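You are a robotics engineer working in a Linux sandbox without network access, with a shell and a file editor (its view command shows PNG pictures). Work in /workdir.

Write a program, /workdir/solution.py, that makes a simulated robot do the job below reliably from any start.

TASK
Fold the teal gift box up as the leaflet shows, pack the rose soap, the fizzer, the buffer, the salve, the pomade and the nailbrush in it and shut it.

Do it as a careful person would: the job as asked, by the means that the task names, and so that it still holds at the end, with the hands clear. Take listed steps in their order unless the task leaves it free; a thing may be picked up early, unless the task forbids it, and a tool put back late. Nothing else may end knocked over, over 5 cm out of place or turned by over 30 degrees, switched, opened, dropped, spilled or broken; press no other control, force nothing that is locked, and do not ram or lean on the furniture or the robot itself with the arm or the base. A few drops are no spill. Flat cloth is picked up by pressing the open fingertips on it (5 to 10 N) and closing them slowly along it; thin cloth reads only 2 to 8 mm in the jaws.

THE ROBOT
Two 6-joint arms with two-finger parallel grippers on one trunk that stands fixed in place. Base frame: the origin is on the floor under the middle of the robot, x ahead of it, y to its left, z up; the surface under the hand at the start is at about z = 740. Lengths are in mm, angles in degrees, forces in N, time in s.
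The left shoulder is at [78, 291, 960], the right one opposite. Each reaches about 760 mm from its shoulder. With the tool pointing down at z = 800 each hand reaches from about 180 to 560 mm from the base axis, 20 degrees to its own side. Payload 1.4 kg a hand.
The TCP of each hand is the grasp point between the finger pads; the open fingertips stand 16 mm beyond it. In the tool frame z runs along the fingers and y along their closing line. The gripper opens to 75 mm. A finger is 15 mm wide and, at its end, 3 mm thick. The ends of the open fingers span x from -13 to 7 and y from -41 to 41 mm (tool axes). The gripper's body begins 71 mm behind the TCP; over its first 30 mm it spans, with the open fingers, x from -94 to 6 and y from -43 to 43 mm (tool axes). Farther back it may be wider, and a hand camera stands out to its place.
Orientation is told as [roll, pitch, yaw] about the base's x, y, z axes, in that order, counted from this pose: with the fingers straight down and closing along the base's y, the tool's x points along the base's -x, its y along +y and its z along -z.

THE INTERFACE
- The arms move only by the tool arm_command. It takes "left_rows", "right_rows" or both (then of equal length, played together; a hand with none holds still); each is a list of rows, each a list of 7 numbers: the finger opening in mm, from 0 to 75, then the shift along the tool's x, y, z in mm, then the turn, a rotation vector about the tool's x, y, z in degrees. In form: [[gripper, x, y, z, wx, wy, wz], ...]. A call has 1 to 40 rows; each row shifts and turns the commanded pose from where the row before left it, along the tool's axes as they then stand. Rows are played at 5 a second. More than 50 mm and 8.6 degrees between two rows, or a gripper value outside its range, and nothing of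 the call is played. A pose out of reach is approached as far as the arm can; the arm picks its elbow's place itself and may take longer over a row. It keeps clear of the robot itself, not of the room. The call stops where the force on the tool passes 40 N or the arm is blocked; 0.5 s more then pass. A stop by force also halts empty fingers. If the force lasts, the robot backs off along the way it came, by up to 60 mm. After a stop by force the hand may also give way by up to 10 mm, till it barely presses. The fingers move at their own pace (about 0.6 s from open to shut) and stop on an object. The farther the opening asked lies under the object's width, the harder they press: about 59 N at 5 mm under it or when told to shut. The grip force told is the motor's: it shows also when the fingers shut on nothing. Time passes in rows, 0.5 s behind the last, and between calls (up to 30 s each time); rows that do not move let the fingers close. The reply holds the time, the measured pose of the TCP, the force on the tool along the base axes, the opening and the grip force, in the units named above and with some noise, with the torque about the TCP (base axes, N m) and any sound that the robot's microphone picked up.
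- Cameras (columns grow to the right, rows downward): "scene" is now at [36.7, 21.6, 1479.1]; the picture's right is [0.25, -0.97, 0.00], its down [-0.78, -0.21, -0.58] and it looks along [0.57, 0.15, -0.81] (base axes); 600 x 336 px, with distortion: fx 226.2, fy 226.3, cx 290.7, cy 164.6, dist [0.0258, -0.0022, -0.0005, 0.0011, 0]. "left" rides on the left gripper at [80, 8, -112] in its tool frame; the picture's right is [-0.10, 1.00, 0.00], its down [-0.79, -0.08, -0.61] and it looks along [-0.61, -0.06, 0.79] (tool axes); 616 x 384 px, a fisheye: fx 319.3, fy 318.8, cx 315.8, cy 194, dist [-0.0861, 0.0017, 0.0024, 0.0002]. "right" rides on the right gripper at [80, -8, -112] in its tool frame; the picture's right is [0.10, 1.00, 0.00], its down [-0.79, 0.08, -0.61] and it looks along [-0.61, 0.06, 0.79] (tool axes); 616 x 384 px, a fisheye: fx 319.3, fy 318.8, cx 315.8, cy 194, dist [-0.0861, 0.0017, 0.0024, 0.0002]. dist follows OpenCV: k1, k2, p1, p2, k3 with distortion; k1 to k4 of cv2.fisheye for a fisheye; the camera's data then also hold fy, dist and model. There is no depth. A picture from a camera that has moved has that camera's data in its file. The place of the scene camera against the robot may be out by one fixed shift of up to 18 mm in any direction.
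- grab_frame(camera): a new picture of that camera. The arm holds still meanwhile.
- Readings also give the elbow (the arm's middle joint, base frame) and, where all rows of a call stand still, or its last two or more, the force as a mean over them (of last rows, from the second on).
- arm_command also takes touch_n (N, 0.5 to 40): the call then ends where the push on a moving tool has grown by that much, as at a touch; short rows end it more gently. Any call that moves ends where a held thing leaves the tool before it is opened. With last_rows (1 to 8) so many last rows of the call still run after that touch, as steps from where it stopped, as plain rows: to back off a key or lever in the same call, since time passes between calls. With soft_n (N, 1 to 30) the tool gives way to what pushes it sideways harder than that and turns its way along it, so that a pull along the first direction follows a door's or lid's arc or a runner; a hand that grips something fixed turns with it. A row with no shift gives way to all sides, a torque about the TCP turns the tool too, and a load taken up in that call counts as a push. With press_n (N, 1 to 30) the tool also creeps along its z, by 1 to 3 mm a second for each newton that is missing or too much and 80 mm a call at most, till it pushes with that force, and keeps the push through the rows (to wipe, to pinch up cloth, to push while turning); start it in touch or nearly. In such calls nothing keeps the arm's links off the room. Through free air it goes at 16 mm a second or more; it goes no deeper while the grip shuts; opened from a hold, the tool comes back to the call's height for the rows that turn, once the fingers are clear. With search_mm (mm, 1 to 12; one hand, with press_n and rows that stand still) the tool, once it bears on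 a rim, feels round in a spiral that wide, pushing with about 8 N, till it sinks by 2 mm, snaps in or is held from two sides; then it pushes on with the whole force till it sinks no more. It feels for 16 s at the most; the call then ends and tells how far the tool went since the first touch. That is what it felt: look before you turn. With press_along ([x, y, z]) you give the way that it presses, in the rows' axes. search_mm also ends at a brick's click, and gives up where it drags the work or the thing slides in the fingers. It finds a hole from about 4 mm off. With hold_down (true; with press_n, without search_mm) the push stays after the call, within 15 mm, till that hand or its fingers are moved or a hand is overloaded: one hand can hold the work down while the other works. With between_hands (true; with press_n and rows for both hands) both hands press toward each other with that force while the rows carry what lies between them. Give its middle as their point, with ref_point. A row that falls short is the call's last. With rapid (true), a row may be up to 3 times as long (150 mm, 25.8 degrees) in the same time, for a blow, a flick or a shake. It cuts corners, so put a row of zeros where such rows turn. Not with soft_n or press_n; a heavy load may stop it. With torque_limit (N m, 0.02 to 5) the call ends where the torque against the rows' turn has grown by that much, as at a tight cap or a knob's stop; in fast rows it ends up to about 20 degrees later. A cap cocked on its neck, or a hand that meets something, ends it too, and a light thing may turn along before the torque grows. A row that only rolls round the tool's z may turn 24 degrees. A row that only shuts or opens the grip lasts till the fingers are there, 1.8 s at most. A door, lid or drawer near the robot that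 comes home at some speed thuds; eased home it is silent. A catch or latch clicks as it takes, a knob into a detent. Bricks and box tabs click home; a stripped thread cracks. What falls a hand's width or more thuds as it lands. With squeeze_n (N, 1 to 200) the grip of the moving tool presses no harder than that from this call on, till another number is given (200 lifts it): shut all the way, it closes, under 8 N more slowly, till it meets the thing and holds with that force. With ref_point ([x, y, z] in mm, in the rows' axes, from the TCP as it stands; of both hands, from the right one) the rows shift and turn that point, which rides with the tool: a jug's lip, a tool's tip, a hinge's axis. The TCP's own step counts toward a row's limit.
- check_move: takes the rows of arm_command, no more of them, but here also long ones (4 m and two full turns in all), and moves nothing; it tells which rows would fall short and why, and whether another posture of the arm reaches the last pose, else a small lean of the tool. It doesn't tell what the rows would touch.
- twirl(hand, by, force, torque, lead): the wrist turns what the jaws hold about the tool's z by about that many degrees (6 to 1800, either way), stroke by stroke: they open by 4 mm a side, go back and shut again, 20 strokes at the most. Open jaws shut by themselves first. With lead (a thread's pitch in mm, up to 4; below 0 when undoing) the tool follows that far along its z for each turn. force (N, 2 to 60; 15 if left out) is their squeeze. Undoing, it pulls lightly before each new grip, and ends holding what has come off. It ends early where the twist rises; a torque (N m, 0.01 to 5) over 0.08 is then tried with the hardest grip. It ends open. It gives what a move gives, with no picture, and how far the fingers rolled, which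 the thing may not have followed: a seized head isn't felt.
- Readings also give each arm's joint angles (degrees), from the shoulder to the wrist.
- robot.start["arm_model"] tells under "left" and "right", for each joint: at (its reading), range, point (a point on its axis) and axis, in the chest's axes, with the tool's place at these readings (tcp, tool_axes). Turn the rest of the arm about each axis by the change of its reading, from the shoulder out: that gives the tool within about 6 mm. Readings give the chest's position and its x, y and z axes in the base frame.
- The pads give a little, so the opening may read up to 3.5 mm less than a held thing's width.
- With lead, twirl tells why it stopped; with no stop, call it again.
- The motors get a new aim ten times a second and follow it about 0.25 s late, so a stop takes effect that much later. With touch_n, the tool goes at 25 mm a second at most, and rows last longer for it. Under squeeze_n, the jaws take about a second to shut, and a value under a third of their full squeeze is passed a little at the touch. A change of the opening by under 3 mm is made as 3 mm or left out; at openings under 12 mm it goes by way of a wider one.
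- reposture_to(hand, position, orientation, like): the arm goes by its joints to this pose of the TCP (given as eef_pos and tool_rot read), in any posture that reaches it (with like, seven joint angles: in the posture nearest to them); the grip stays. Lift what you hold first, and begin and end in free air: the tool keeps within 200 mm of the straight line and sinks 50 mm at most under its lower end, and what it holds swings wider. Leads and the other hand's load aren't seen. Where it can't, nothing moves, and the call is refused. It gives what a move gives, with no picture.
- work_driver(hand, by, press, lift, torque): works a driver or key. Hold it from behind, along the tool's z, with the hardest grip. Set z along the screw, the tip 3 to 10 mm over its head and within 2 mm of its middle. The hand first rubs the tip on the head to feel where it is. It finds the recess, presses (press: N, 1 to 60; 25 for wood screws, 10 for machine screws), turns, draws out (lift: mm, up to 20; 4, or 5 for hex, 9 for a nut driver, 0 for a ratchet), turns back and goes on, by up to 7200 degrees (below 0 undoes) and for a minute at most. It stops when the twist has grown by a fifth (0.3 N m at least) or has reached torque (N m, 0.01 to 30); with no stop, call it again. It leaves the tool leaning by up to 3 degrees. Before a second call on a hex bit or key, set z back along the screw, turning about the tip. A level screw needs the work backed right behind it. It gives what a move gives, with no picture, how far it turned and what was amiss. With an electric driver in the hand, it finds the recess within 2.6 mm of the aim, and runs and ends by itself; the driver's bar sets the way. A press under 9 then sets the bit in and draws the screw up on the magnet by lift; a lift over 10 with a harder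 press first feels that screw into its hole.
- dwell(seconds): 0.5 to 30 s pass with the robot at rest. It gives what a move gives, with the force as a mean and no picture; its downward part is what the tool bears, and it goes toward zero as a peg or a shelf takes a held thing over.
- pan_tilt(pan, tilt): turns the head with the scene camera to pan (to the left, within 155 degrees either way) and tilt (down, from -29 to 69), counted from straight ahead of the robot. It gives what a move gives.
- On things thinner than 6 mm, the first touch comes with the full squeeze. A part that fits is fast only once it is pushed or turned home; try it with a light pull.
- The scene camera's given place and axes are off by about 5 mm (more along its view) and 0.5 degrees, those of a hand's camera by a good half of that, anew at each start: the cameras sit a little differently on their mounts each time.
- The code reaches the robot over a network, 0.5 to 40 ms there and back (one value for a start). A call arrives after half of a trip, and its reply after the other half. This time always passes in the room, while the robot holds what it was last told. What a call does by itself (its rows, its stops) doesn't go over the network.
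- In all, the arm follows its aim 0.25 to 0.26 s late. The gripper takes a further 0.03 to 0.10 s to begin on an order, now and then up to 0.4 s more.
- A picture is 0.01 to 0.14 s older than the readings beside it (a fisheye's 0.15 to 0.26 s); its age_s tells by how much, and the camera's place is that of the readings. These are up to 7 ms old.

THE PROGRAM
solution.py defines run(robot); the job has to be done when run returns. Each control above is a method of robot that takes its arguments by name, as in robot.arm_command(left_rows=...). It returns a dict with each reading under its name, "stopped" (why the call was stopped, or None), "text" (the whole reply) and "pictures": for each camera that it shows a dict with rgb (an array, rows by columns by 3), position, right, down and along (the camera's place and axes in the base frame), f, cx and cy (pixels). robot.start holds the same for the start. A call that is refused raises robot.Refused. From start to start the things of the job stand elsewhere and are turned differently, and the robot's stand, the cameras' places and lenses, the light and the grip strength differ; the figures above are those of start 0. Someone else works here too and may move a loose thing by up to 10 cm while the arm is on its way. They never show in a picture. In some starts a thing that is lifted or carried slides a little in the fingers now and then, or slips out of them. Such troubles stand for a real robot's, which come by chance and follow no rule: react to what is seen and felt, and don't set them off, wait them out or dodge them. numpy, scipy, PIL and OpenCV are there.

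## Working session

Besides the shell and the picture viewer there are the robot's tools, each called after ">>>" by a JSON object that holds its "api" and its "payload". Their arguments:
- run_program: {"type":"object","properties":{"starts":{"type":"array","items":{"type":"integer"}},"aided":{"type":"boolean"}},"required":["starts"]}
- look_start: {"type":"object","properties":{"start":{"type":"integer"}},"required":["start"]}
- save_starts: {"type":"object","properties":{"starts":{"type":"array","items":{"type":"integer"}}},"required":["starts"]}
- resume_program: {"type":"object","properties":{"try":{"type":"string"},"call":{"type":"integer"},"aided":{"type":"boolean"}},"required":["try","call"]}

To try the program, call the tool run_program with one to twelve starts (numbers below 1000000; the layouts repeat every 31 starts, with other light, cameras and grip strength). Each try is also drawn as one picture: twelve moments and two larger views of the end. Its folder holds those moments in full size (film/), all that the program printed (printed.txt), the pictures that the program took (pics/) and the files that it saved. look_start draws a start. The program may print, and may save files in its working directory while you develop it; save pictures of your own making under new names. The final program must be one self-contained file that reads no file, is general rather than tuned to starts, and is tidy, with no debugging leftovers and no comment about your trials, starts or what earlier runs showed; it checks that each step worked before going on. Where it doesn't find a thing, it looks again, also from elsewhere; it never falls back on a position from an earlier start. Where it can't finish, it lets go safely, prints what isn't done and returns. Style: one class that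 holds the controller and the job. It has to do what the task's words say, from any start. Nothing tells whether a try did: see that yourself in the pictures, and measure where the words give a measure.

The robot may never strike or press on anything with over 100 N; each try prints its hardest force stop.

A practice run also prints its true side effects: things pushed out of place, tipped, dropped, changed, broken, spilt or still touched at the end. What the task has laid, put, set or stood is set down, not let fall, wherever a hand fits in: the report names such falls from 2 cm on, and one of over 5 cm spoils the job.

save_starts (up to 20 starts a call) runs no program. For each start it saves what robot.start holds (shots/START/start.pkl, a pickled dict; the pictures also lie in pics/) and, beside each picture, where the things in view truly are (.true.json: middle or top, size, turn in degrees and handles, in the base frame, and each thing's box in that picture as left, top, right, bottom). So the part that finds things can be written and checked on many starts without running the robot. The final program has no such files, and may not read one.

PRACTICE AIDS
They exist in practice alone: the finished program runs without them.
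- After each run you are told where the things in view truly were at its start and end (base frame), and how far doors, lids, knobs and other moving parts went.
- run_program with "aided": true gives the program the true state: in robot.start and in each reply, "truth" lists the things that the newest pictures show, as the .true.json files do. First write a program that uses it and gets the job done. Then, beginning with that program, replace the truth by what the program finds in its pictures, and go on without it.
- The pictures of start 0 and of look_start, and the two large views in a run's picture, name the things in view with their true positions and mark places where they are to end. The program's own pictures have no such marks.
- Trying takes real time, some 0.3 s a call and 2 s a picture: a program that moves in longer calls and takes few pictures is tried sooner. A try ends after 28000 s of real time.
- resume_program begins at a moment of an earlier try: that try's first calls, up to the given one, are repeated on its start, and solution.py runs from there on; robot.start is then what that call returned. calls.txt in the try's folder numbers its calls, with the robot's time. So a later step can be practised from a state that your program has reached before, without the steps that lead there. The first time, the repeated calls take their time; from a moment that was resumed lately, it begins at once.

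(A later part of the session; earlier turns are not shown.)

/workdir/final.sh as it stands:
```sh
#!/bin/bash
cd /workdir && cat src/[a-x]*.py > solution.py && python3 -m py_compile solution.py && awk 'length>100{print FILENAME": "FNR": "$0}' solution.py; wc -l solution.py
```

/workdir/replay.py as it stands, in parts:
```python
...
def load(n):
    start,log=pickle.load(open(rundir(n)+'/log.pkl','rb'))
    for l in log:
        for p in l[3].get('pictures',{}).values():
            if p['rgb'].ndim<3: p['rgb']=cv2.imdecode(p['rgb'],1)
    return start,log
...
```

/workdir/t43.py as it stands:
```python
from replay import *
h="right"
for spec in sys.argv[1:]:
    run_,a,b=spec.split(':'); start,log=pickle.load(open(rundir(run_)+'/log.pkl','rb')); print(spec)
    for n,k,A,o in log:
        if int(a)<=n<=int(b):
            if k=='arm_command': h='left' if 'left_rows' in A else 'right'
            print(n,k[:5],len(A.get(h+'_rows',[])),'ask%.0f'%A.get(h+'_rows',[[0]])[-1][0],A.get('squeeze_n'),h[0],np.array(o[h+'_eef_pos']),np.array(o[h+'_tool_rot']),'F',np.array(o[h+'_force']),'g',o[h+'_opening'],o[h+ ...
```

>>> {"api": "run_program", "payload": {"starts": [650,380,371,314,446,1000,29,154]}}

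```text
start 650: the program ran to its end; ended at 2109 s after 1150 calls; force stops 0; side effects: none; picture: runs/128_start650/film.png
truly, at the start (base frame, mm): teal gift box middle [328.0, -76.0, 741.0], turned 29.0 degrees; rose soap middle [327.0, -360.0, 750.0], turned 6.0 degrees; teal gift box inside top [327.0, -74.0, 743.0], turned 29.0 degrees; fizzer middle [580.0, -359.0, 750.0], turned -53.0 degrees; buffer middle [447.0, 211.0, 750.0], turned 110.0 degrees; salve middle [231.0, -329.0, 749.0], turned -160.0 degrees; pomade middle [405.0, 289.0, 749.0], turned 28.0 degrees; nailbrush middle [440.0, 395.0, 750.0], turned 18.0 degrees; teal gift box left front ear middle [275.0, -229.0, 741.0], turned to -0.0 degrees (shut 90.0, open 0.0); teal gift box wall top middle [394.0, -193.0, 741.0], turned to -0.0 degrees (shut 90.0, open 0.0); teal gift box inner wall middle [407.0, -217.0, 741.0], turned to -0.0 degrees (shut 90.0, open 0.0); teal gift box front wall middle [380.0, -168.0, 741.0], turned to -0.0 degrees (shut 90.0, open 0.0); teal gift box left side middle [222.0, -135.0, 741.0], turned to 0.0 degrees (shut 90.0, open 0.0); teal gift box right front ear middle [486.0, -110.0, 741.0], turned to -0.0 degrees (shut 90.0, open 0.0); teal gift box right side middle [434.0, -16.0, 741.0], turned to 0.0 degrees (shut 90.0, open 0.0); teal gift box left back ear middle [171.0, -43.0, 741.0], turned to 0.0 degrees (shut 90.0, open 0.0)
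truly, at the end (base frame, mm): teal gift box middle [382.0, -79.0, 741.0], turned 1.0 degrees; teal gift box inside top [382.0, -78.0, 743.0], turned 1.0 degrees; buffer middle [433.0, -53.0, 753.0], turned 91.0 degrees; pomade middle [377.0, -46.0, 752.0], turned -61.0 degrees; nailbrush middle [322.0, -56.0, 753.0], turned -90.0 degrees; teal gift box wall top middle [383.0, -158.0, 791.0], turned to 84.9 degrees (shut 90.0, open 0.0); teal gift box left front ear middle [315.0, -159.0, 766.0], turned to 89.6 degrees (shut 90.0, open 0.0); teal gift box front wall middle [383.0, -161.0, 766.0], turned to 89.4 degrees (shut 90.0, open 0.0); teal gift box inner wall middle [383.0, -154.0, 767.0], turned to 94.2 degrees (shut 90.0, open 0.0); teal gift box lid flap middle [383.0, -150.0, 769.0], turned to 86.5 degrees (shut 90.0, open 0.0)
truly, parts that move: teal gift box left front ear turns from 90 (shut) to 0 (open) degrees: -0 at the start, -4.7 to 143.9 on the way, 89.6 at the end; teal gift box wall top turns from 90 (shut) to 0 (open) degrees: -0 at the start, -0.6 to 85.1 on the way, 84.9 at the end; teal gift box inner wall turns from 90 (shut) to 0 (open) degrees: -0 at the start, -0 to 126.4 on the way, 94.2 at the end; teal gift box front wall turns from 90 (shut) to 0 (open) degrees: -0 at the start, -1.6 to 92.1 on the way, 89.4 at the end; teal gift box left side turns from 90 (shut) to 0 (open) degrees: 0 at the start, 0 to 136.8 on the way, 89 at the end; teal gift box right front ear turns from 90 (shut) to 0 (open) degrees: -0 at the start, -14.8 to 145.9 on the way, 89.6 at the end; teal gift box right side turns from 90 (shut) to 0 (open) degrees: 0 at the start, -0.1 to 141.7 on the way, 89 at the end; teal gift box left back ear turns from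 90 (shut) to 0 (open) degrees: 0 at the start, -4.7 to 172 on the way, 89.6 at the end
DONE 192 check_hold: the fizzer is not held; 990 inspect: the fizzer is not where

start 380: the program ran to its end; ended at 2252 s after 1218 calls; force stops 0; side effects: none; picture: runs/128_start380/film.png
truly, at the start (base frame, mm): teal gift box middle [361.0, -159.0, 741.0], turned 12.0 degrees; rose soap middle [417.0, -534.0, 750.0], turned -49.0 degrees; teal gift box inside top [360.0, -157.0, 743.0], turned 12.0 degrees; fizzer middle [477.0, -420.0, 750.0], turned 103.0 degrees; buffer middle [576.0, 133.0, 750.0], turned 14.0 degrees; salve middle [292.0, -421.0, 749.0], turned -53.0 degrees; pomade middle [491.0, 120.0, 749.0], turned 1.0 degrees; nailbrush middle [370.0, 280.0, 750.0], turned -53.0 degrees; teal gift box left front ear middle [264.0, -288.0, 741.0], turned to -0.0 degrees (shut 90.0, open 0.0); teal gift box left side middle [242.0, -183.0, 741.0], turned to 0.0 degrees (shut 90.0, open 0.0); teal gift box front wall middle [382.0, -263.0, 741.0], turned to -0.0 degrees (shut 90.0, open 0.0); teal gift box wall top middle [388.0, -290.0, 741.0], turned to -0.0 degrees (shut 90.0, open 0.0); teal gift box inner wall middle [393.0, -317.0, 741.0], turned to -0.0 degrees (shut 90.0, open 0.0); teal gift box left back ear middle [221.0, -80.0, 741.0], turned to 0.0 degrees (shut 90.0, open 0.0); teal gift box right front ear middle [501.0, -240.0, 741.0], turned to -0.0 degrees (shut 90.0, open 0.0); teal gift box back wall middle [339.0, -55.0, 741.0], turned to -0.0 degrees (shut 90.0, open 0.0)
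truly, at the end (base frame, mm): teal gift box middle [380.0, -83.0, 741.0], turned 0.0 degrees; teal gift box inside top [380.0, -82.0, 743.0], turned 0.0 degrees; buffer middle [430.0, -57.0, 753.0], turned -90.0 degrees; pomade middle [374.0, -51.0, 752.0], turned -62.0 degrees; nailbrush middle [321.0, -59.0, 753.0], turned -90.0 degrees; teal gift box left front ear middle [313.0, -162.0, 766.0], turned to 89.6 degrees (shut 90.0, open 0.0); teal gift box wall top middle [381.0, -162.0, 791.0], turned to 87.6 degrees (shut 90.0, open 0.0); teal gift box front wall middle [381.0, -165.0, 766.0], turned to 89.4 degrees (shut 90.0, open 0.0); teal gift box inner wall middle [381.0, -158.0, 767.0], turned to 91.5 degrees (shut 90.0, open 0.0)
truly, parts that move: teal gift box left front ear turns from 90 (shut) to 0 (open) degrees: -0 at the start, -1.5 to 145.7 on the way, 89.6 at the end; teal gift box left side turns from 90 (shut) to 0 (open) degrees: 0 at the start, 0 to 135.7 on the way, 89.2 at the end; teal gift box front wall turns from 90 (shut) to 0 (open) degrees: -0 at the start, -0.4 to 91.7 on the way, 89.4 at the end; teal gift box wall top turns from 90 (shut) to 0 (open) degrees: -0 at the start, -0.7 to 89.8 on the way, 87.6 at the end; teal gift box inner wall turns from 90 (shut) to 0 (open) degrees: -0 at the start, -0 to 126.4 on the way, 91.5 at the end; teal gift box left back ear turns from 90 (shut) to 0 (open) degrees: 0 at the start, -1.4 to 172 on the way, 89.6 at the end; teal gift box right front ear turns from 90 (shut) to 0 (open) degrees: -0 at the start, -22.2 to 146.9 on the way, 89.6 at the end; teal gift box back wall turns from 90 (shut) to 0 (open) degrees: -0 at the start, -0.5 to 90.6 on the way, 87.6 at the end
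DONE 990 check_hold: the pomade is not held

start 371: the program ran to its end; ended at 2039 s after 1099 calls; force stops 1, the hardest at 40 N; side effects: none; picture: runs/128_start371/film.png
truly, at the start (base frame, mm): teal gift box middle [328.0, -76.0, 741.0], turned 29.0 degrees; rose soap middle [327.0, -360.0, 750.0], turned 6.0 degrees; teal gift box inside top [327.0, -74.0, 743.0], turned 29.0 degrees; fizzer middle [580.0, -359.0, 750.0], turned -53.0 degrees; buffer middle [447.0, 211.0, 750.0], turned 110.0 degrees; salve middle [231.0, -329.0, 749.0], turned -160.0 degrees; pomade middle [405.0, 289.0, 749.0], turned 28.0 degrees; nailbrush middle [440.0, 395.0, 750.0], turned 18.0 degrees; teal gift box front wall middle [380.0, -168.0, 741.0], turned to -0.0 degrees (shut 90.0, open 0.0); teal gift box wall top middle [394.0, -193.0, 741.0], turned to -0.0 degrees (shut 90.0, open 0.0); teal gift box right back ear middle [382.0, 76.0, 741.0], turned to 0.0 degrees (shut 90.0, open 0.0); teal gift box inner wall middle [407.0, -217.0, 741.0], turned to -0.0 degrees (shut 90.0, open 0.0); teal gift box back wall middle [276.0, 17.0, 741.0], turned to -0.0 degrees (shut 90.0, open 0.0); teal gift box left front ear middle [275.0, -229.0, 741.0], turned to -0.0 degrees (shut 90.0, open 0.0); teal gift box right lid wing middle [322.0, 162.0, 741.0], turned to 0.0 degrees (shut 90.0, open 0.0); teal gift box lid middle [227.0, 105.0, 741.0], turned to 0.0 degrees (shut 90.0, open 0.0)
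truly, at the end (base frame, mm): teal gift box middle [387.0, -86.0, 741.0], turned 0.0 degrees; teal gift box inside top [387.0, -84.0, 743.0], turned 0.0 degrees; buffer middle [440.0, -60.0, 753.0], turned 90.0 degrees; pomade middle [387.0, -51.0, 752.0], turned -154.0 degrees; nailbrush middle [331.0, -61.0, 753.0], turned -90.0 degrees; teal gift box wall top middle [387.0, -164.0, 791.0], turned to 83.9 degrees (shut 90.0, open 0.0); teal gift box left front ear middle [319.0, -163.0, 766.0], turned to 89.6 degrees (shut 90.0, open 0.0); teal gift box front wall middle [387.0, -167.0, 766.0], turned to 89.4 degrees (shut 90.0, open 0.0); teal gift box inner wall middle [387.0, -160.0, 767.0], turned to 95.2 degrees (shut 90.0, open 0.0); teal gift box lid flap middle [387.0, -156.0, 769.0], turned to 86.5 degrees (shut 90.0, open 0.0); teal gift box right front ear middle [454.0, -164.0, 766.0], turned to 89.6 degrees (shut 90.0, open 0.0)
truly, parts that move: teal gift box front wall turns from 90 (shut) to 0 (open) degrees: -0 at the start, -1.5 to 92.3 on the way, 89.4 at the end; teal gift box wall top turns from 90 (shut) to 0 (open) degrees: -0 at the start, -1 to 84.5 on the way, 83.9 at the end; teal gift box right back ear turns from 90 (shut) to 0 (open) degrees: 0 at the start, -12.7 to 172 on the way, 89.6 at the end; teal gift box inner wall turns from 90 (shut) to 0 (open) degrees: -0 at the start, -0 to 126.7 on the way, 95.2 at the end; teal gift box back wall turns from 90 (shut) to 0 (open) degrees: -0 at the start, -0.4 to 90.5 on the way, 87.5 at the end; teal gift box left front ear turns from 90 (shut) to 0 (open) degrees: -0 at the start, -4.9 to 145.8 on the way, 89.6 at the end; teal gift box right lid wing turns from 90 (shut) to 0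 (open) degrees: 0 at the start, 0 to 165 on the way, 89.7 at the end; teal gift box lid turns from 90 (shut) to 0 (open) degrees: 0 at the start, -0.5 to 93.2 on the way, 93.2 at the end
DONE 239 heed: force at 40 N (the readi

start 314: the program ran to its end; ended at 1963 s after 1019 calls; force stops 0; side effects: none; picture: runs/128_start314/film.png
truly, at the start (base frame, mm): teal gift box middle [370.0, -33.0, 741.0], turned 6.0 degrees; rose soap middle [366.0, -306.0, 750.0], turned 145.0 degrees; teal gift box inside top [370.0, -31.0, 743.0], turned 6.0 degrees; fizzer middle [271.0, -266.0, 750.0], turned 46.0 degrees; buffer middle [625.0, 332.0, 750.0], turned -147.0 degrees; salve middle [535.0, -290.0, 749.0], turned 146.0 degrees; pomade middle [495.0, 450.0, 749.0], turned -69.0 degrees; nailbrush middle [412.0, 462.0, 750.0], turned 131.0 degrees; teal gift box left front ear middle [261.0, -152.0, 741.0], turned to -0.0 degrees (shut 90.0, open 0.0); teal gift box front wall middle [381.0, -139.0, 741.0], turned to -0.0 degrees (shut 90.0, open 0.0); teal gift box wall top middle [384.0, -166.0, 741.0], turned to -0.0 degrees (shut 90.0, open 0.0); teal gift box inner wall middle [387.0, -194.0, 741.0], turned to -0.0 degrees (shut 90.0, open 0.0); teal gift box left side middle [249.0, -46.0, 741.0], turned to 0.0 degrees (shut 90.0, open 0.0); teal gift box right front ear middle [501.0, -127.0, 741.0], turned to -0.0 degrees (shut 90.0, open 0.0); teal gift box left back ear middle [238.0, 60.0, 741.0], turned to 0.0 degrees (shut 90.0, open 0.0); teal gift box back wall middle [359.0, 73.0, 741.0], turned to -0.0 degrees (shut 90.0, open 0.0)
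truly, at the end (base frame, mm): teal gift box middle [382.0, -89.0, 741.0], turned 0.0 degrees; teal gift box inside top [382.0, -87.0, 743.0], turned 0.0 degrees; buffer middle [435.0, -65.0, 753.0], turned 90.0 degrees; pomade middle [379.0, -56.0, 752.0], turned 172.0 degrees; nailbrush middle [325.0, -63.0, 753.0], turned 90.0 degrees; teal gift box left front ear middle [315.0, -168.0, 766.0], turned to 89.6 degrees (shut 90.0, open 0.0); teal gift box wall top middle [383.0, -168.0, 791.0], turned to 88.3 degrees (shut 90.0, open 0.0); teal gift box front wall middle [383.0, -171.0, 766.0], turned to 89.4 degrees (shut 90.0, open 0.0); teal gift box inner wall middle [383.0, -164.0, 767.0], turned to 90.9 degrees (shut 90.0, open 0.0); teal gift box lid flap middle [383.0, -159.0, 769.0], turned to 86.6 degrees (shut 90.0, open 0.0); teal gift box right front ear middle [450.0, -167.0, 766.0], turned to 89.6 degrees (shut 90.0, open 0.0)
truly, parts that move: teal gift box left front ear turns from 90 (shut) to 0 (open) degrees: -0 at the start, -6.2 to 145.4 on the way, 89.6 at the end; teal gift box front wall turns from 90 (shut) to 0 (open) degrees: -0 at the start, -0.4 to 91.1 on the way, 89.4 at the end; teal gift box wall top turns from 90 (shut) to 0 (open) degrees: -0 at the start, -0.8 to 88.8 on the way, 88.3 at the end; teal gift box inner wall turns from 90 (shut) to 0 (open) degrees: -0 at the start, -0 to 126.7 on the way, 90.9 at the end; teal gift box left side turns from 90 (shut) to 0 (open) degrees: 0 at the start, 0 to 137.6 on the way, 89.2 at the end; teal gift box right front ear turns from 90 (shut) to 0 (open) degrees: -0 at the start, -21.6 to 146.2 on the way, 89.6 at the end; teal gift box left back ear turns from 90 (shut) to 0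 (open) degrees: 0 at the start, -6.2 to 172 on the way, 89.5 at the end; teal gift box back wall turns from 90 (shut) to 0 (open) degrees: -0 at the start, -1.5 to 90.6 on the way, 87.5 at the end
DONE

start 446: the program ran to its end; ended at 2326 s after 1255 calls; force stops 0; side effects: none; picture: runs/128_start446/film.png
truly, at the start (base frame, mm): teal gift box middle [499.0, -114.0, 741.0], turned 19.0 degrees; rose soap middle [381.0, -390.0, 750.0], turned -98.0 degrees; teal gift box inside top [499.0, -113.0, 743.0], turned 19.0 degrees; fizzer middle [679.0, -433.0, 750.0], turned 132.0 degrees; buffer middle [654.0, 161.0, 750.0], turned 159.0 degrees; salve middle [331.0, -245.0, 749.0], turned 129.0 degrees; pomade middle [343.0, 252.0, 749.0], turned 152.0 degrees; nailbrush middle [443.0, 278.0, 750.0], turned 61.0 degrees; teal gift box left lid wing middle [327.0, 49.0, 741.0], turned to 0.0 degrees (shut 90.0, open 0.0); teal gift box lid flap middle [401.0, 173.0, 741.0], turned to 0.0 degrees (shut 90.0, open 0.0); teal gift box lid middle [433.0, 82.0, 741.0], turned to 0.0 degrees (shut 90.0, open 0.0); teal gift box left back ear middle [351.0, -53.0, 741.0], turned to 0.0 degrees (shut 90.0, open 0.0); teal gift box left side middle [385.0, -153.0, 741.0], turned to 0.0 degrees (shut 90.0, open 0.0); teal gift box back wall middle [465.0, -14.0, 741.0], turned to -0.0 degrees (shut 90.0, open 0.0); teal gift box left front ear middle [419.0, -255.0, 741.0], turned to -0.0 degrees (shut 90.0, open 0.0); teal gift box right lid wing middle [537.0, 121.0, 741.0], turned to 0.0 degrees (shut 90.0, open 0.0)
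truly, at the end (base frame, mm): teal gift box middle [389.0, -95.0, 741.0], turned 0.0 degrees; teal gift box inside top [389.0, -93.0, 743.0], turned 0.0 degrees; buffer middle [444.0, -69.0, 753.0], turned 90.0 degrees; pomade middle [387.0, -65.0, 752.0], turned 121.0 degrees; nailbrush middle [333.0, -71.0, 753.0], turned -90.0 degrees; teal gift box left front ear middle [322.0, -173.0, 766.0], turned to 89.6 degrees (shut 90.0, open 0.0); teal gift box wall top middle [389.0, -173.0, 791.0], turned to 87.2 degrees (shut 90.0, open 0.0); teal gift box front wall middle [389.0, -177.0, 766.0], turned to 89.4 degrees (shut 90.0, open 0.0); teal gift box inner wall middle [389.0, -170.0, 767.0], turned to 92.0 degrees (shut 90.0, open 0.0); teal gift box lid flap middle [389.0, -165.0, 767.0], turned to 86.0 degrees (shut 90.0, open 0.0)
truly, parts that move: teal gift box left lid wing turns from 90 (shut) to 0 (open) degrees: 0 at the start, 0 to 158.2 on the way, 91.4 at the end; teal gift box lid flap turns from 90 (shut) to 0 (open) degrees: 0 at the start, 0 to 103.2 on the way, 86 at the end; teal gift box lid turns from 90 (shut) to 0 (open) degrees: 0 at the start, -0.4 to 93.7 on the way, 93.7 at the end; teal gift box left back ear turns from 90 (shut) to 0 (open) degrees: 0 at the start, -0.6 to 172 on the way, 89.5 at the end; teal gift box left side turns from 90 (shut) to 0 (open) degrees: 0 at the start, 0 to 132.9 on the way, 89.2 at the end; teal gift box back wall turns from 90 (shut) to 0 (open) degrees: -0 at the start, -1 to 90.6 on the way, 87.5 at the end; teal gift box left front ear turns from 90 (shut) to 0 (open) degrees: -0 at the start, -0.5 to 144.3 on the way, 89.6 at the end; teal gift box right lid wing turns from 90 (shut) to 0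 (open) degrees: 0 at the start, 0 to 169.2 on the way, 95.8 at the end
DONE

start 1000: the program ran to its end; ended at 2158 s after 1148 calls; force stops 0; side effects: none; picture: runs/128_start1000/film.png
truly, at the start (base frame, mm): teal gift box middle [361.0, -159.0, 741.0], turned 12.0 degrees; rose soap middle [417.0, -534.0, 750.0], turned -49.0 degrees; teal gift box inside top [360.0, -157.0, 743.0], turned 12.0 degrees; fizzer middle [476.0, -420.0, 750.0], turned 103.0 degrees; buffer middle [576.0, 133.0, 750.0], turned 14.0 degrees; salve middle [292.0, -421.0, 749.0], turned -53.0 degrees; pomade middle [491.0, 120.0, 749.0], turned 1.0 degrees; nailbrush middle [370.0, 280.0, 750.0], turned -53.0 degrees; teal gift box lid flap middle [300.0, 139.0, 741.0], turned to 0.0 degrees (shut 90.0, open 0.0); teal gift box left front ear middle [264.0, -288.0, 741.0], turned to -0.0 degrees (shut 90.0, open 0.0); teal gift box inner wall middle [393.0, -317.0, 741.0], turned to -0.0 degrees (shut 90.0, open 0.0); teal gift box wall top middle [388.0, -290.0, 741.0], turned to -0.0 degrees (shut 90.0, open 0.0); teal gift box right lid wing middle [427.0, 70.0, 741.0], turned to 0.0 degrees (shut 90.0, open 0.0); teal gift box front wall middle [382.0, -263.0, 741.0], turned to -0.0 degrees (shut 90.0, open 0.0); teal gift box lid middle [319.0, 44.0, 741.0], turned to -0.0 degrees (shut 90.0, open 0.0); teal gift box left side middle [242.0, -183.0, 741.0], turned to 0.0 degrees (shut 90.0, open 0.0)
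truly, at the end (base frame, mm): teal gift box middle [388.0, -91.0, 741.0], turned 0.0 degrees; teal gift box inside top [388.0, -89.0, 743.0], turned 0.0 degrees; buffer middle [440.0, -61.0, 753.0], turned 90.0 degrees; pomade middle [384.0, -59.0, 752.0], turned -60.0 degrees; nailbrush middle [328.0, -60.0, 753.0], turned -90.0 degrees; teal gift box left front ear middle [321.0, -169.0, 766.0], turned to 89.6 degrees (shut 90.0, open 0.0); teal gift box wall top middle [388.0, -169.0, 791.0], turned to 88.3 degrees (shut 90.0, open 0.0); teal gift box front wall middle [388.0, -172.0, 766.0], turned to 89.4 degrees (shut 90.0, open 0.0); teal gift box inner wall middle [388.0, -165.0, 767.0], turned to 90.9 degrees (shut 90.0, open 0.0); teal gift box lid flap middle [388.0, -161.0, 769.0], turned to 86.6 degrees (shut 90.0, open 0.0)
truly, parts that move: teal gift box lid flap turns from 90 (shut) to 0 (open) degrees: 0 at the start, 0 to 104.9 on the way, 86.6 at the end; teal gift box left front ear turns from 90 (shut) to 0 (open) degrees: -0 at the start, -10.6 to 143.7 on the way, 89.6 at the end; teal gift box inner wall turns from 90 (shut) to 0 (open) degrees: -0 at the start, -0 to 126.4 on the way, 90.9 at the end; teal gift box wall top turns from 90 (shut) to 0 (open) degrees: -0 at the start, -0.6 to 89.8 on the way, 88.3 at the end; teal gift box right lid wing turns from 90 (shut) to 0 (open) degrees: 0 at the start, 0 to 165.9 on the way, 93.7 at the end; teal gift box front wall turns from 90 (shut) to 0 (open) degrees: -0 at the start, -0.6 to 91.9 on the way, 89.4 at the end; teal gift box lid turns from 90 (shut) to 0 (open) degrees: -0 at the start, -0.5 to 93.1 on the way, 93.1 at the end; teal gift box left side turns from 90 (shut) to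 0 (open) degrees: 0 at the start, 0 to 139.7 on the way, 89.3 at the end
DONE 127 inspect: the nailbrush is not whe

start 29: the program ran to its end; ended at 2307 s after 1221 calls; force stops 0; side effects: none; picture: runs/128_start29/film.png
truly, at the start (base frame, mm): teal gift box middle [417.0, -123.0, 741.0], turned 2.0 degrees; rose soap middle [292.0, -339.0, 750.0], turned 51.0 degrees; teal gift box inside top [417.0, -121.0, 743.0], turned 2.0 degrees; fizzer middle [405.0, -369.0, 750.0], turned -40.0 degrees; buffer middle [558.0, 159.0, 750.0], turned -54.0 degrees; salve middle [665.0, -253.0, 749.0], turned -148.0 degrees; pomade middle [323.0, 267.0, 749.0], turned -31.0 degrees; nailbrush middle [469.0, 305.0, 750.0], turned 12.0 degrees; teal gift box left lid wing middle [300.0, 84.0, 741.0], turned to 0.0 degrees (shut 90.0, open 0.0); teal gift box left front ear middle [300.0, -234.0, 741.0], turned to -0.0 degrees (shut 90.0, open 0.0); teal gift box lid middle [411.0, 84.0, 741.0], turned to 0.0 degrees (shut 90.0, open 0.0); teal gift box front wall middle [421.0, -229.0, 741.0], turned to -0.0 degrees (shut 90.0, open 0.0); teal gift box wall top middle [421.0, -257.0, 741.0], turned to -0.0 degrees (shut 90.0, open 0.0); teal gift box left side middle [296.0, -127.0, 741.0], turned to 0.0 degrees (shut 90.0, open 0.0); teal gift box inner wall middle [422.0, -285.0, 741.0], turned to -0.0 degrees (shut 90.0, open 0.0); teal gift box left back ear middle [293.0, -21.0, 741.0], turned to 0.0 degrees (shut 90.0, open 0.0)
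truly, at the end (base frame, mm): teal gift box middle [377.0, -79.0, 741.0], turned 0.0 degrees; teal gift box inside top [377.0, -77.0, 743.0], turned 0.0 degrees; buffer middle [430.0, -56.0, 753.0], turned -90.0 degrees; pomade middle [373.0, -47.0, 752.0], turned -120.0 degrees; nailbrush middle [318.0, -53.0, 753.0], turned -90.0 degrees; teal gift box wall top middle [378.0, -158.0, 791.0], turned to 87.0 degrees (shut 90.0, open 0.0); teal gift box left front ear middle [310.0, -158.0, 766.0], turned to 89.6 degrees (shut 90.0, open 0.0); teal gift box front wall middle [378.0, -161.0, 766.0], turned to 89.4 degrees (shut 90.0, open 0.0); teal gift box inner wall middle [378.0, -154.0, 767.0], turned to 92.1 degrees (shut 90.0, open 0.0); teal gift box lid flap middle [378.0, -149.0, 768.0], turned to 86.3 degrees (shut 90.0, open 0.0)
truly, parts that move: teal gift box left lid wing turns from 90 (shut) to 0 (open) degrees: 0 at the start, 0 to 162.3 on the way, 92.2 at the end; teal gift box left front ear turns from 90 (shut) to 0 (open) degrees: -0 at the start, -3.5 to 143.8 on the way, 89.6 at the end; teal gift box lid turns from 90 (shut) to 0 (open) degrees: 0 at the start, -0.8 to 93.3 on the way, 93.3 at the end; teal gift box front wall turns from 90 (shut) to 0 (open) degrees: -0 at the start, -0.3 to 91.9 on the way, 89.4 at the end; teal gift box wall top turns from 90 (shut) to 0 (open) degrees: -0 at the start, -0.6 to 88.2 on the way, 87 at the end; teal gift box left side turns from 90 (shut) to 0 (open) degrees: 0 at the start, 0 to 136.2 on the way, 89.1 at the end; teal gift box inner wall turns from 90 (shut) to 0 (open) degrees: -0 at the start, -0 to 127.1 on the way, 92.1 at the end; teal gift box left back ear turns from 90 (shut)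 to 0 (open) degrees: 0 at the start, -3.5 to 172 on the way, 89.5 at the end
DONE 180 inspect: the buffer is not where ; 198 inspect: the buffer is not where

start 154: the program ran to its end; ended at 2132 s after 1145 calls; force stops 0; side effects: none; picture: runs/128_start154/film.png
truly, at the start (base frame, mm): teal gift box middle [328.0, -76.0, 741.0], turned 29.0 degrees; rose soap middle [327.0, -360.0, 750.0], turned 6.0 degrees; teal gift box inside top [327.0, -74.0, 743.0], turned 29.0 degrees; fizzer middle [580.0, -359.0, 750.0], turned -53.0 degrees; buffer middle [447.0, 211.0, 750.0], turned 110.0 degrees; salve middle [231.0, -329.0, 749.0], turned -160.0 degrees; pomade middle [405.0, 289.0, 749.0], turned 28.0 degrees; nailbrush middle [440.0, 395.0, 750.0], turned 18.0 degrees; teal gift box front wall middle [380.0, -168.0, 741.0], turned to -0.0 degrees (shut 90.0, open 0.0); teal gift box wall top middle [394.0, -193.0, 741.0], turned to -0.0 degrees (shut 90.0, open 0.0); teal gift box inner wall middle [407.0, -217.0, 741.0], turned to -0.0 degrees (shut 90.0, open 0.0); teal gift box left front ear middle [275.0, -229.0, 741.0], turned to -0.0 degrees (shut 90.0, open 0.0); teal gift box left side middle [222.0, -135.0, 741.0], turned to 0.0 degrees (shut 90.0, open 0.0); teal gift box right front ear middle [486.0, -110.0, 741.0], turned to -0.0 degrees (shut 90.0, open 0.0); teal gift box right lid wing middle [322.0, 162.0, 741.0], turned to 0.0 degrees (shut 90.0, open 0.0); teal gift box lid middle [227.0, 105.0, 741.0], turned to 0.0 degrees (shut 90.0, open 0.0)
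truly, at the end (base frame, mm): teal gift box middle [395.0, -87.0, 741.0], turned 0.0 degrees; teal gift box inside top [395.0, -85.0, 743.0], turned 0.0 degrees; buffer middle [448.0, -63.0, 753.0], turned 90.0 degrees; pomade middle [391.0, -55.0, 752.0], turned -62.0 degrees; nailbrush middle [336.0, -63.0, 753.0], turned -90.0 degrees; teal gift box left front ear middle [327.0, -165.0, 766.0], turned to 89.6 degrees (shut 90.0, open 0.0); teal gift box wall top middle [395.0, -165.0, 791.0], turned to 85.6 degrees (shut 90.0, open 0.0); teal gift box front wall middle [395.0, -169.0, 766.0], turned to 89.4 degrees (shut 90.0, open 0.0); teal gift box inner wall middle [395.0, -161.0, 767.0], turned to 93.5 degrees (shut 90.0, open 0.0); teal gift box lid flap middle [395.0, -157.0, 768.0], turned to 86.4 degrees (shut 90.0, open 0.0)
truly, parts that move: teal gift box front wall turns from 90 (shut) to 0 (open) degrees: -0 at the start, -0.7 to 92.9 on the way, 89.4 at the end; teal gift box wall top turns from 90 (shut) to 0 (open) degrees: -0 at the start, -1.5 to 86.9 on the way, 85.6 at the end; teal gift box inner wall turns from 90 (shut) to 0 (open) degrees: -0 at the start, -0 to 126 on the way, 93.5 at the end; teal gift box left front ear turns from 90 (shut) to 0 (open) degrees: -0 at the start, -4.3 to 142.9 on the way, 89.6 at the end; teal gift box left side turns from 90 (shut) to 0 (open) degrees: 0 at the start, 0 to 136.6 on the way, 89.1 at the end; teal gift box right front ear turns from 90 (shut) to 0 (open) degrees: -0 at the start, -19.4 to 149.2 on the way, 89.6 at the end; teal gift box right lid wing turns from 90 (shut) to 0 (open) degrees: 0 at the start, 0 to 161.7 on the way, 90.8 at the end; teal gift box lid turns from 90 (shut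) to 0 (open) degrees: 0 at the start, -0.5 to 93.3 on the way, 93.3 at the end
DONE
```

```bash
cd /workdir && ./final.sh && cp solution.py final_v2.py && md5sum solution.py && grep -n "^== " runs/128_start371/trace.txt | cut -c1-30 | head -5; python3 t43.py 128_start371:236:239 | cut -c1-140; for s in 650 380; do grep -a -B1 "MISHAP.*not held" runs/128_start$s/trace.txt | cut -c1-230; done; ls -t *.py | head -14; cat > t64.py <<'EOF'
import glob,pickle,numpy as np
from types import SimpleNamespace
for d in sorted(glob.glob('runs/128_*')):
    marks=pickle.load(open(d+'/marks.pkl','rb')); st=pickle.loads(marks['end']); _,log=pickle.load(open(d+'/log.pkl','rb'))
    N={k:pickle.loads(v)['n'] for k,v in marks.items() if not k.isdigit()}; o=[]
    for a,b in (('near_wall','ears'),('inner','front'),('lid_edges','back_wall')):
        r=[(x[h+'_joint angles'][4]+st['arms'][h].cal[3]+2,np.hypot(*x[h+'_force'][:2])) for n,k,A,x in log if N[a]<n<=N[b] for h in('left','right') if h+'_rows' in A and x[h+'_force'][2]>14]
        o.append('%s pitch %.0f side %.0f'%(a,*np.max(r,0)))
    print(d[9:],*o,sep=' | ')
EOF
python3 t64.py
```

```text
2125 solution.py
ca1308c39beea13821260a3bfa7da7e9  solution.py
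2:== calibrate 0 F330,-70/30 c
3:== clear_table 88 items 91 e
13:== far_wall 203 F330,-70/30
42:== near_wall 325 F343,-32/-
59:== ears 399 F393,-36/-0@406
128_start371:236:239
236 dwell 0 ask0 None r [510.1 -56.1 756. ] [-3.8 -3.9 93.3] F [ 4.7  3.7 20.2] g 58.9 12.4 [ 32  68   0  50  57  88 -61]
237 arm_c 3 ask34 13.0 r [502.6 -55.5 758.6] [-7.7 -4.  93.3] F [ 5.1  4.  20.1] g 58.9 12.2 [ 33  62   0  62  48  90 -60]
238 arm_c 6 ask34 13.0 r [485.6 -55.7 765.2] [-17.2  -4.9  93.4] F [ 3.8  4.  20. ] g 58.0 8.2 [ 36  51   0  84  28  95 -58]
239 arm_c 7 ask34 13.0 r [482.3 -54.9 782.1] [-31.2  -4.7  93.8] F [-0.5 -0.4  1.4] g 51.8 0.1 [ 39  43   0 100   8 104 -57]

 MISHAP 192 the fizzer is not held [('set_aside', 1983), ('give', 2215), ('give', 1900), ('check_hold', 1888)]

 MISHAP 990 the pomade is not held [('fetch', 1922), ('take', 2211), ('take', 1884), ('check_hold', 1888)]
final_v2.py
solution.py
t63.py
t43.py
t62.py
t61.py
t60.py
probe.py
inside.py
final_v1.py
t44.py
cam.py
t42.py
t41.py
start1000 | near_wall pitch 85 side 8 | inner pitch 66 side 6 | lid_edges pitch 83 side 8
start154 | near_wall pitch 85 side 4 | inner pitch 83 side 13 | lid_edges pitch 85 side 7
start29 | near_wall pitch 87 side 6 | inner pitch 72 side 6 | lid_edges pitch 84 side 7
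start314 | near_wall pitch 86 side 5 | inner pitch 69 side 5 | lid_edges pitch 84 side 8
start371 | near_wall pitch 85 side 4 | inner pitch 74 side 5 | lid_edges pitch 85 side 9
start380 | near_wall pitch 86 side 9 | inner pitch 68 side 6 | lid_edges pitch 84 side 8
start446 | near_wall pitch 87 side 6 | inner pitch 67 side 8 | lid_edges pitch 85 side 7
start650 | near_wall pitch 81 side 4 | inner pitch 72 side 6 | lid_edges pitch 84 side 7
```

```bash
cd /workdir && ls runs shots | grep -E "(start|^)6(5[1-9]|[6-9][0-9])$"; md5sum solution.py final_v2.py; python3 t43.py 128_start650:186:192 128_start380:986:990 | cut -c1-118; cat inside.py; cat t44.py
```

```text
ca1308c39beea13821260a3bfa7da7e9  solution.py
ca1308c39beea13821260a3bfa7da7e9  final_v2.py
128_start650:186:192
186 arm_c 1 ask60 None r [ 596.6 -369.6  768.3] [ -6.  -18.7  39.6] F [-9.2  1.4  0. ] g 59.8 0.1 [ -7  63   0  56  43
187 arm_c 1 ask60 None r [ 600.9 -370.   775.7] [ -6.5 -19.2  39.8] F [ 1.6 -0.3 -1.8] g 59.8 0.2 [ -7  63   0  55  44
188 arm_c 1 ask0 10.0 r [ 600.9 -370.   775.5] [ -6.5 -19.2  39.8] F [-2.9 -0.4 -0.9] g 35.7 12.9 [ -7  63   0  55  44
189 dwell 0 ask0 None r [ 600.9 -370.   775.5] [ -6.5 -19.2  39.8] F [-4.  -0.2  0.3] g 35.7 12.6 [ -7  63   0  55  44
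190 arm_c 8 ask0 None r [ 593.7 -373.1  827. ] [ -5.8 -18.6  39.4] F [-1.2  0.8 -3.1] g 35.7 12.5 [ -7  59   0  51  53
191 arm_c 21 ask0 None r [ 523.5 -323.9  834.9] [ -3.5 -19.6  17.6] F [-0.5 -1.6  0.3] g 10.8 0.1 [ -2  39   0  85  36
192 arm_c 11 ask75 None l [ 258.   501.5 1010.7] [ 0.3 -8.2 45.6] F [ 0.8  1.2 -0.9] g 74.9 0.1 [-45   5   0  92  75  
128_start380:986:990
986 arm_c 1 ask66 None l [422.9 371.8 763.9] [  0.2 -11.6   2.9] F [ 2.3  0.2 -2.4] g 66.1 0.0 [-11  36   0 109  24  8
987 arm_c 1 ask0 10.0 l [423.3 372.3 764.6] [  0.2 -11.7   2.9] F [ 0.9 -0.1  0.2] g 40.9 9.7 [-11  36   0 109  24  88
988 dwell 0 ask0 None l [423.3 372.3 764.6] [  0.2 -11.7   2.9] F [-0.8 -0.6 -0.3] g 40.9 9.6 [-11  36   0 109  24  88
989 arm_c 8 ask0 None l [423.1 372.4 799.4] [  0.3 -12.1   2.9] F [ 1.6 -0.3  0.3] g 24.1 0.1 [-11  31   0 108  30  89
990 arm_c 5 ask0 None l [425.5 373.1 823.2] [  0.2 -12.2   3. ] F [ 1.   0.  -2.1] g 0.0 0.1 [-11  28   0 105  34  88 
"""inside.py prefix k: the k-th last hand picture of each try (open tray before the lid comes over)"""
import sys,glob,cv2,numpy as np,re
T=[]
for d in sorted(glob.glob(f'runs/{sys.argv[1]}*')):
    P=sorted([p for p in glob.glob(d+'/pics/*.png') if 'scene' not in p],key=lambda p:int(re.search(r'/(\d+)_[a-z]+\.png',p)[1]))
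    im=cv2.resize(cv2.convertScaleAbs(cv2.imread(P[-int(sys.argv[2])])[::-1,::-1][40:,40:576],alpha=1.4),(400,257),interpolation=cv2.INTER_AREA)
    cv2.putText(im,d.split('start')[1],(4,18),0,.6,(0,255,255),2); T.append(im)
while len(T)%4: T.append(0*T[0])
cv2.imwrite('v/a.png',np.vstack([np.hstack(T[i:i+4]) for i in range(0,len(T),4)]))
from replay import *
for D in sorted(sum((glob.glob(f'runs/{p}*') for p in sys.argv[1:]),[])):
    run_=D[5:]; T=open(D+'/trace.txt').read(); C=re.findall(r'look (\d+) (\w) q[\d.]+ lid~\S+ flap',T)
    if not C: continue
    M=pickle.load(open(D+'/marks.pkl','rb')); r=Replay(run_)
    for c,h in C:
        c=int(c); h={'l':'left','r':'right'}[h]; res=[]
        for ch in (('lid','flap'),('flap',)):
            d=BoxPacker(r); st=pickle.loads(M.get(str(c-2)) or M[str(c-4)]); st.pop('n'); restore(d,st); d.feel_command=lambda h:0; r.seek(c-1)
            with suppress(RuntimeError): d.look(h,*ch,least=0.45)
            res.append((round(d.lid_gape()),round(d.angles['flap'])))
        print(run_[9:],*(res if abs(np.subtract(*res)).max()>1 else ['%d/%d'%res[1]]),end='; ')
```

>>> {"api": "run_program", "payload": {"starts": [651,652,653,654,656,658,660,661,665,668,669,671]}}

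```text
start 651: the program ran to its end; ended at 2037 s after 1087 calls; force stops 1, the hardest at 40 N; side effects: none; picture: runs/129_start651/film.png
truly, at the start (base frame, mm): teal gift box middle [359.0, 27.0, 741.0], turned -3.0 degrees; rose soap middle [613.0, -288.0, 750.0], turned -164.0 degrees; teal gift box inside top [359.0, 28.0, 743.0], turned -3.0 degrees; fizzer middle [375.0, -283.0, 750.0], turned 110.0 degrees; buffer middle [538.0, 491.0, 750.0], turned -153.0 degrees; salve middle [450.0, -396.0, 749.0], turned -7.0 degrees; pomade middle [365.0, 473.0, 749.0], turned -169.0 degrees; nailbrush middle [549.0, 362.0, 750.0], turned -120.0 degrees; teal gift box left back ear middle [244.0, 139.0, 741.0], turned to 0.0 degrees (shut 90.0, open 0.0); teal gift box back wall middle [365.0, 133.0, 741.0], turned to -0.0 degrees (shut 90.0, open 0.0); teal gift box left lid wing middle [260.0, 243.0, 741.0], turned to 0.0 degrees (shut 90.0, open 0.0); teal gift box left side middle [238.0, 33.0, 741.0], turned to 0.0 degrees (shut 90.0, open 0.0); teal gift box lid middle [370.0, 234.0, 741.0], turned to 0.0 degrees (shut 90.0, open 0.0); teal gift box right back ear middle [486.0, 126.0, 741.0], turned to 0.0 degrees (shut 90.0, open 0.0); teal gift box right lid wing middle [481.0, 231.0, 741.0], turned to 0.0 degrees (shut 90.0, open 0.0); teal gift box lid flap middle [375.0, 330.0, 741.0], turned to 0.0 degrees (shut 90.0, open 0.0)
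truly, at the end (base frame, mm): teal gift box middle [391.0, -78.0, 741.0], turned 0.0 degrees; fizzer middle [443.0, -115.0, 753.0], turned -179.0 degrees; buffer middle [442.0, -52.0, 753.0], turned 90.0 degrees; pomade middle [391.0, -49.0, 752.0], turned 72.0 degrees; nailbrush middle [333.0, -52.0, 753.0], turned 90.0 degrees; teal gift box left front ear middle [324.0, -157.0, 766.0], turned to 89.6 degrees (shut 90.0, open 0.0); teal gift box wall top middle [391.0, -157.0, 791.0], turned to 87.9 degrees (shut 90.0, open 0.0); teal gift box front wall middle [391.0, -160.0, 766.0], turned to 89.4 degrees (shut 90.0, open 0.0)
truly, parts that move: teal gift box left back ear turns from 90 (shut) to 0 (open) degrees: 0 at the start, -13.1 to 172 on the way, 89.5 at the end; teal gift box back wall turns from 90 (shut) to 0 (open) degrees: -0 at the start, -1.1 to 90.6 on the way, 87.5 at the end; teal gift box left lid wing turns from 90 (shut) to 0 (open) degrees: 0 at the start, 0 to 168.7 on the way, 90.9 at the end; teal gift box left side turns from 90 (shut) to 0 (open) degrees: 0 at the start, 0 to 140.9 on the way, 89.2 at the end; teal gift box lid turns from 90 (shut) to 0 (open) degrees: 0 at the start, -0.8 to 93.3 on the way, 93.3 at the end; teal gift box right back ear turns from 90 (shut) to 0 (open) degrees: 0 at the start, -7.2 to 172 on the way, 89.5 at the end; teal gift box right lid wing turns from 90 (shut) to 0 (open) degrees: 0 at the start, 0 to 162 on the way, 88.3 at the end; teal gift box lid flap turns from 90 (shut) to 0 (open) degrees: 0 at the start, 0 to 101.9 on the way, 86.4 at the end
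Could not fold the near wall: stopped in row 1 (right hand): the force on the tool passed its limit at 40 N (the readings are from after the stop); the commanded pose is now the measured one
The box is folded, packed and shut.

start 652: the program ran to its end; ended at 2111 s after 1132 calls; force stops 0; side effects: none; picture: runs/129_start652/film.png
truly, at the start (base frame, mm): teal gift box middle [440.0, -109.0, 741.0], turned 22.0 degrees; rose soap middle [479.0, -383.0, 750.0], turned -119.0 degrees; teal gift box inside top [439.0, -108.0, 743.0], turned 22.0 degrees; fizzer middle [624.0, -328.0, 750.0], turned -133.0 degrees; buffer middle [427.0, 433.0, 750.0], turned 53.0 degrees; salve middle [380.0, -403.0, 749.0], turned -34.0 degrees; pomade middle [630.0, 305.0, 749.0], turned -141.0 degrees; nailbrush middle [409.0, 315.0, 750.0], turned -110.0 degrees; teal gift box left side middle [327.0, -154.0, 741.0], turned to 0.0 degrees (shut 90.0, open 0.0); teal gift box left back ear middle [288.0, -55.0, 741.0], turned to 0.0 degrees (shut 90.0, open 0.0); teal gift box left front ear middle [367.0, -254.0, 741.0], turned to -0.0 degrees (shut 90.0, open 0.0); teal gift box back wall middle [401.0, -11.0, 741.0], turned to -0.0 degrees (shut 90.0, open 0.0); teal gift box left lid wing middle [259.0, 46.0, 741.0], turned to 0.0 degrees (shut 90.0, open 0.0); teal gift box front wall middle [479.0, -208.0, 741.0], turned to -0.0 degrees (shut 90.0, open 0.0); teal gift box wall top middle [489.0, -234.0, 741.0], turned to -0.0 degrees (shut 90.0, open 0.0); teal gift box lid middle [364.0, 83.0, 741.0], turned to -0.0 degrees (shut 90.0, open 0.0)
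truly, at the end (base frame, mm): teal gift box middle [392.0, -80.0, 741.0], turned -1.0 degrees; teal gift box inside top [392.0, -78.0, 743.0], turned -1.0 degrees; fizzer middle [442.0, -118.0, 753.0], turned 89.0 degrees; buffer middle [446.0, -58.0, 753.0], turned -91.0 degrees; pomade middle [391.0, -50.0, 752.0], turned 74.0 degrees; nailbrush middle [335.0, -51.0, 753.0], turned 89.0 degrees; teal gift box left front ear middle [324.0, -158.0, 766.0], turned to 89.6 degrees (shut 90.0, open 0.0); teal gift box wall top middle [391.0, -159.0, 791.0], turned to 88.6 degrees (shut 90.0, open 0.0); teal gift box front wall middle [391.0, -162.0, 766.0], turned to 89.4 degrees (shut 90.0, open 0.0); teal gift box inner wall middle [391.0, -155.0, 767.0], turned to 90.6 degrees (shut 90.0, open 0.0); teal gift box lid flap middle [391.0, -150.0, 767.0], turned to 86.0 degrees (shut 90.0, open 0.0)
truly, parts that move: teal gift box left side turns from 90 (shut) to 0 (open) degrees: 0 at the start, 0 to 139.3 on the way, 89.2 at the end; teal gift box left back ear turns from 90 (shut) to 0 (open) degrees: 0 at the start, -9.4 to 172 on the way, 89.5 at the end; teal gift box left front ear turns from 90 (shut) to 0 (open) degrees: -0 at the start, -9.4 to 146.8 on the way, 89.6 at the end; teal gift box back wall turns from 90 (shut) to 0 (open) degrees: -0 at the start, -0.9 to 90.6 on the way, 87.5 at the end; teal gift box left lid wing turns from 90 (shut) to 0 (open) degrees: 0 at the start, 0 to 161.4 on the way, 90.9 at the end; teal gift box front wall turns from 90 (shut) to 0 (open) degrees: -0 at the start, -0.1 to 92 on the way, 89.4 at the end; teal gift box wall top turns from 90 (shut) to 0 (open) degrees: -0 at the start, -0.4 to 89.9 on the way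, 88.6 at the end; teal gift box lid turns from 90 (shut) to 0 (open) degrees: -0 at the start, -0.8 to 93.7 on the way, 93.7 at the end
Could not make room for the blank: the fizzer is not held
The box is folded, packed and shut.

start 653: the program ran to its end; ended at 2231 s after 1160 calls; force stops 0; side effects: none; picture: runs/129_start653/film.png
truly, at the start (base frame, mm): teal gift box middle [447.0, -156.0, 741.0], turned 22.0 degrees; rose soap middle [428.0, -426.0, 750.0], turned 95.0 degrees; teal gift box inside top [446.0, -154.0, 743.0], turned 22.0 degrees; fizzer middle [527.0, -429.0, 750.0], turned -99.0 degrees; buffer middle [571.0, 340.0, 750.0], turned 3.0 degrees; salve middle [697.0, -213.0, 749.0], turned -26.0 degrees; pomade middle [540.0, 148.0, 749.0], turned -155.0 degrees; nailbrush middle [330.0, 322.0, 750.0], turned -87.0 degrees; teal gift box left side middle [334.0, -200.0, 741.0], turned to 0.0 degrees (shut 90.0, open 0.0); teal gift box left front ear middle [373.0, -300.0, 741.0], turned to -0.0 degrees (shut 90.0, open 0.0); teal gift box left back ear middle [295.0, -102.0, 741.0], turned to 0.0 degrees (shut 90.0, open 0.0); teal gift box front wall middle [486.0, -255.0, 741.0], turned to -0.0 degrees (shut 90.0, open 0.0); teal gift box wall top middle [496.0, -281.0, 741.0], turned to -0.0 degrees (shut 90.0, open 0.0); teal gift box back wall middle [407.0, -57.0, 741.0], turned to -0.0 degrees (shut 90.0, open 0.0); teal gift box inner wall middle [506.0, -306.0, 741.0], turned to -0.0 degrees (shut 90.0, open 0.0); teal gift box left lid wing middle [266.0, -1.0, 741.0], turned to 0.0 degrees (shut 90.0, open 0.0)
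truly, at the end (base frame, mm): teal gift box middle [394.0, -77.0, 741.0], turned 1.0 degrees; teal gift box inside top [394.0, -75.0, 743.0], turned 1.0 degrees; buffer middle [448.0, -47.0, 753.0], turned -89.0 degrees; pomade middle [393.0, -47.0, 752.0], turned 146.0 degrees; nailbrush middle [337.0, -51.0, 753.0], turned 91.0 degrees; teal gift box left front ear middle [328.0, -156.0, 766.0], turned to 89.6 degrees (shut 90.0, open 0.0); teal gift box wall top middle [395.0, -156.0, 791.0], turned to 88.9 degrees (shut 90.0, open 0.0); teal gift box front wall middle [395.0, -159.0, 766.0], turned to 89.4 degrees (shut 90.0, open 0.0); teal gift box inner wall middle [395.0, -152.0, 767.0], turned to 90.3 degrees (shut 90.0, open 0.0); teal gift box lid flap middle [395.0, -147.0, 768.0], turned to 86.3 degrees (shut 90.0, open 0.0)
truly, parts that move: teal gift box left side turns from 90 (shut) to 0 (open) degrees: 0 at the start, 0 to 136.9 on the way, 89.2 at the end; teal gift box left front ear turns from 90 (shut) to 0 (open) degrees: -0 at the start, -4.3 to 147.1 on the way, 89.6 at the end; teal gift box left back ear turns from 90 (shut) to 0 (open) degrees: 0 at the start, -4.2 to 172 on the way, 89.5 at the end; teal gift box front wall turns from 90 (shut) to 0 (open) degrees: -0 at the start, -0.9 to 92.5 on the way, 89.4 at the end; teal gift box wall top turns from 90 (shut) to 0 (open) degrees: -0 at the start, -0.5 to 90.3 on the way, 88.9 at the end; teal gift box back wall turns from 90 (shut) to 0 (open) degrees: -0 at the start, -0.7 to 90.6 on the way, 87.5 at the end; teal gift box inner wall turns from 90 (shut) to 0 (open) degrees: -0 at the start, -0 to 126.6 on the way, 90.3 at the end; teal gift box left lid wing turns from 90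 (shut) to 0 (open) degrees: 0 at the start, 0 to 159.4 on the way, 91.2 at the end
The box is folded, packed and shut.

start 654: the program ran to its end; ended at 2082 s after 1128 calls; force stops 0; side effects: none; picture: runs/129_start654/film.png
truly, at the start (base frame, mm): teal gift box middle [457.0, -39.0, 741.0], turned 1.0 degrees; rose soap middle [442.0, -327.0, 750.0], turned -135.0 degrees; teal gift box inside top [457.0, -37.0, 743.0], turned 1.0 degrees; fizzer middle [333.0, -246.0, 750.0], turned -84.0 degrees; buffer middle [387.0, 479.0, 750.0], turned 117.0 degrees; salve middle [661.0, 78.0, 749.0], turned -34.0 degrees; pomade middle [304.0, 354.0, 749.0], turned 120.0 degrees; nailbrush middle [409.0, 345.0, 750.0], turned -128.0 degrees; teal gift box left lid wing middle [341.0, 169.0, 741.0], turned to 0.0 degrees (shut 90.0, open 0.0); teal gift box lid flap middle [449.0, 265.0, 741.0], turned to 0.0 degrees (shut 90.0, open 0.0); teal gift box lid middle [451.0, 168.0, 741.0], turned to 0.0 degrees (shut 90.0, open 0.0); teal gift box left back ear middle [333.0, 64.0, 741.0], turned to 0.0 degrees (shut 90.0, open 0.0); teal gift box back wall middle [454.0, 67.0, 741.0], turned to -0.0 degrees (shut 90.0, open 0.0); teal gift box right lid wing middle [562.0, 174.0, 741.0], turned to 0.0 degrees (shut 90.0, open 0.0); teal gift box left side middle [336.0, -42.0, 741.0], turned to 0.0 degrees (shut 90.0, open 0.0); teal gift box inner wall middle [461.0, -200.0, 741.0], turned to 0.0 degrees (shut 90.0, open 0.0)
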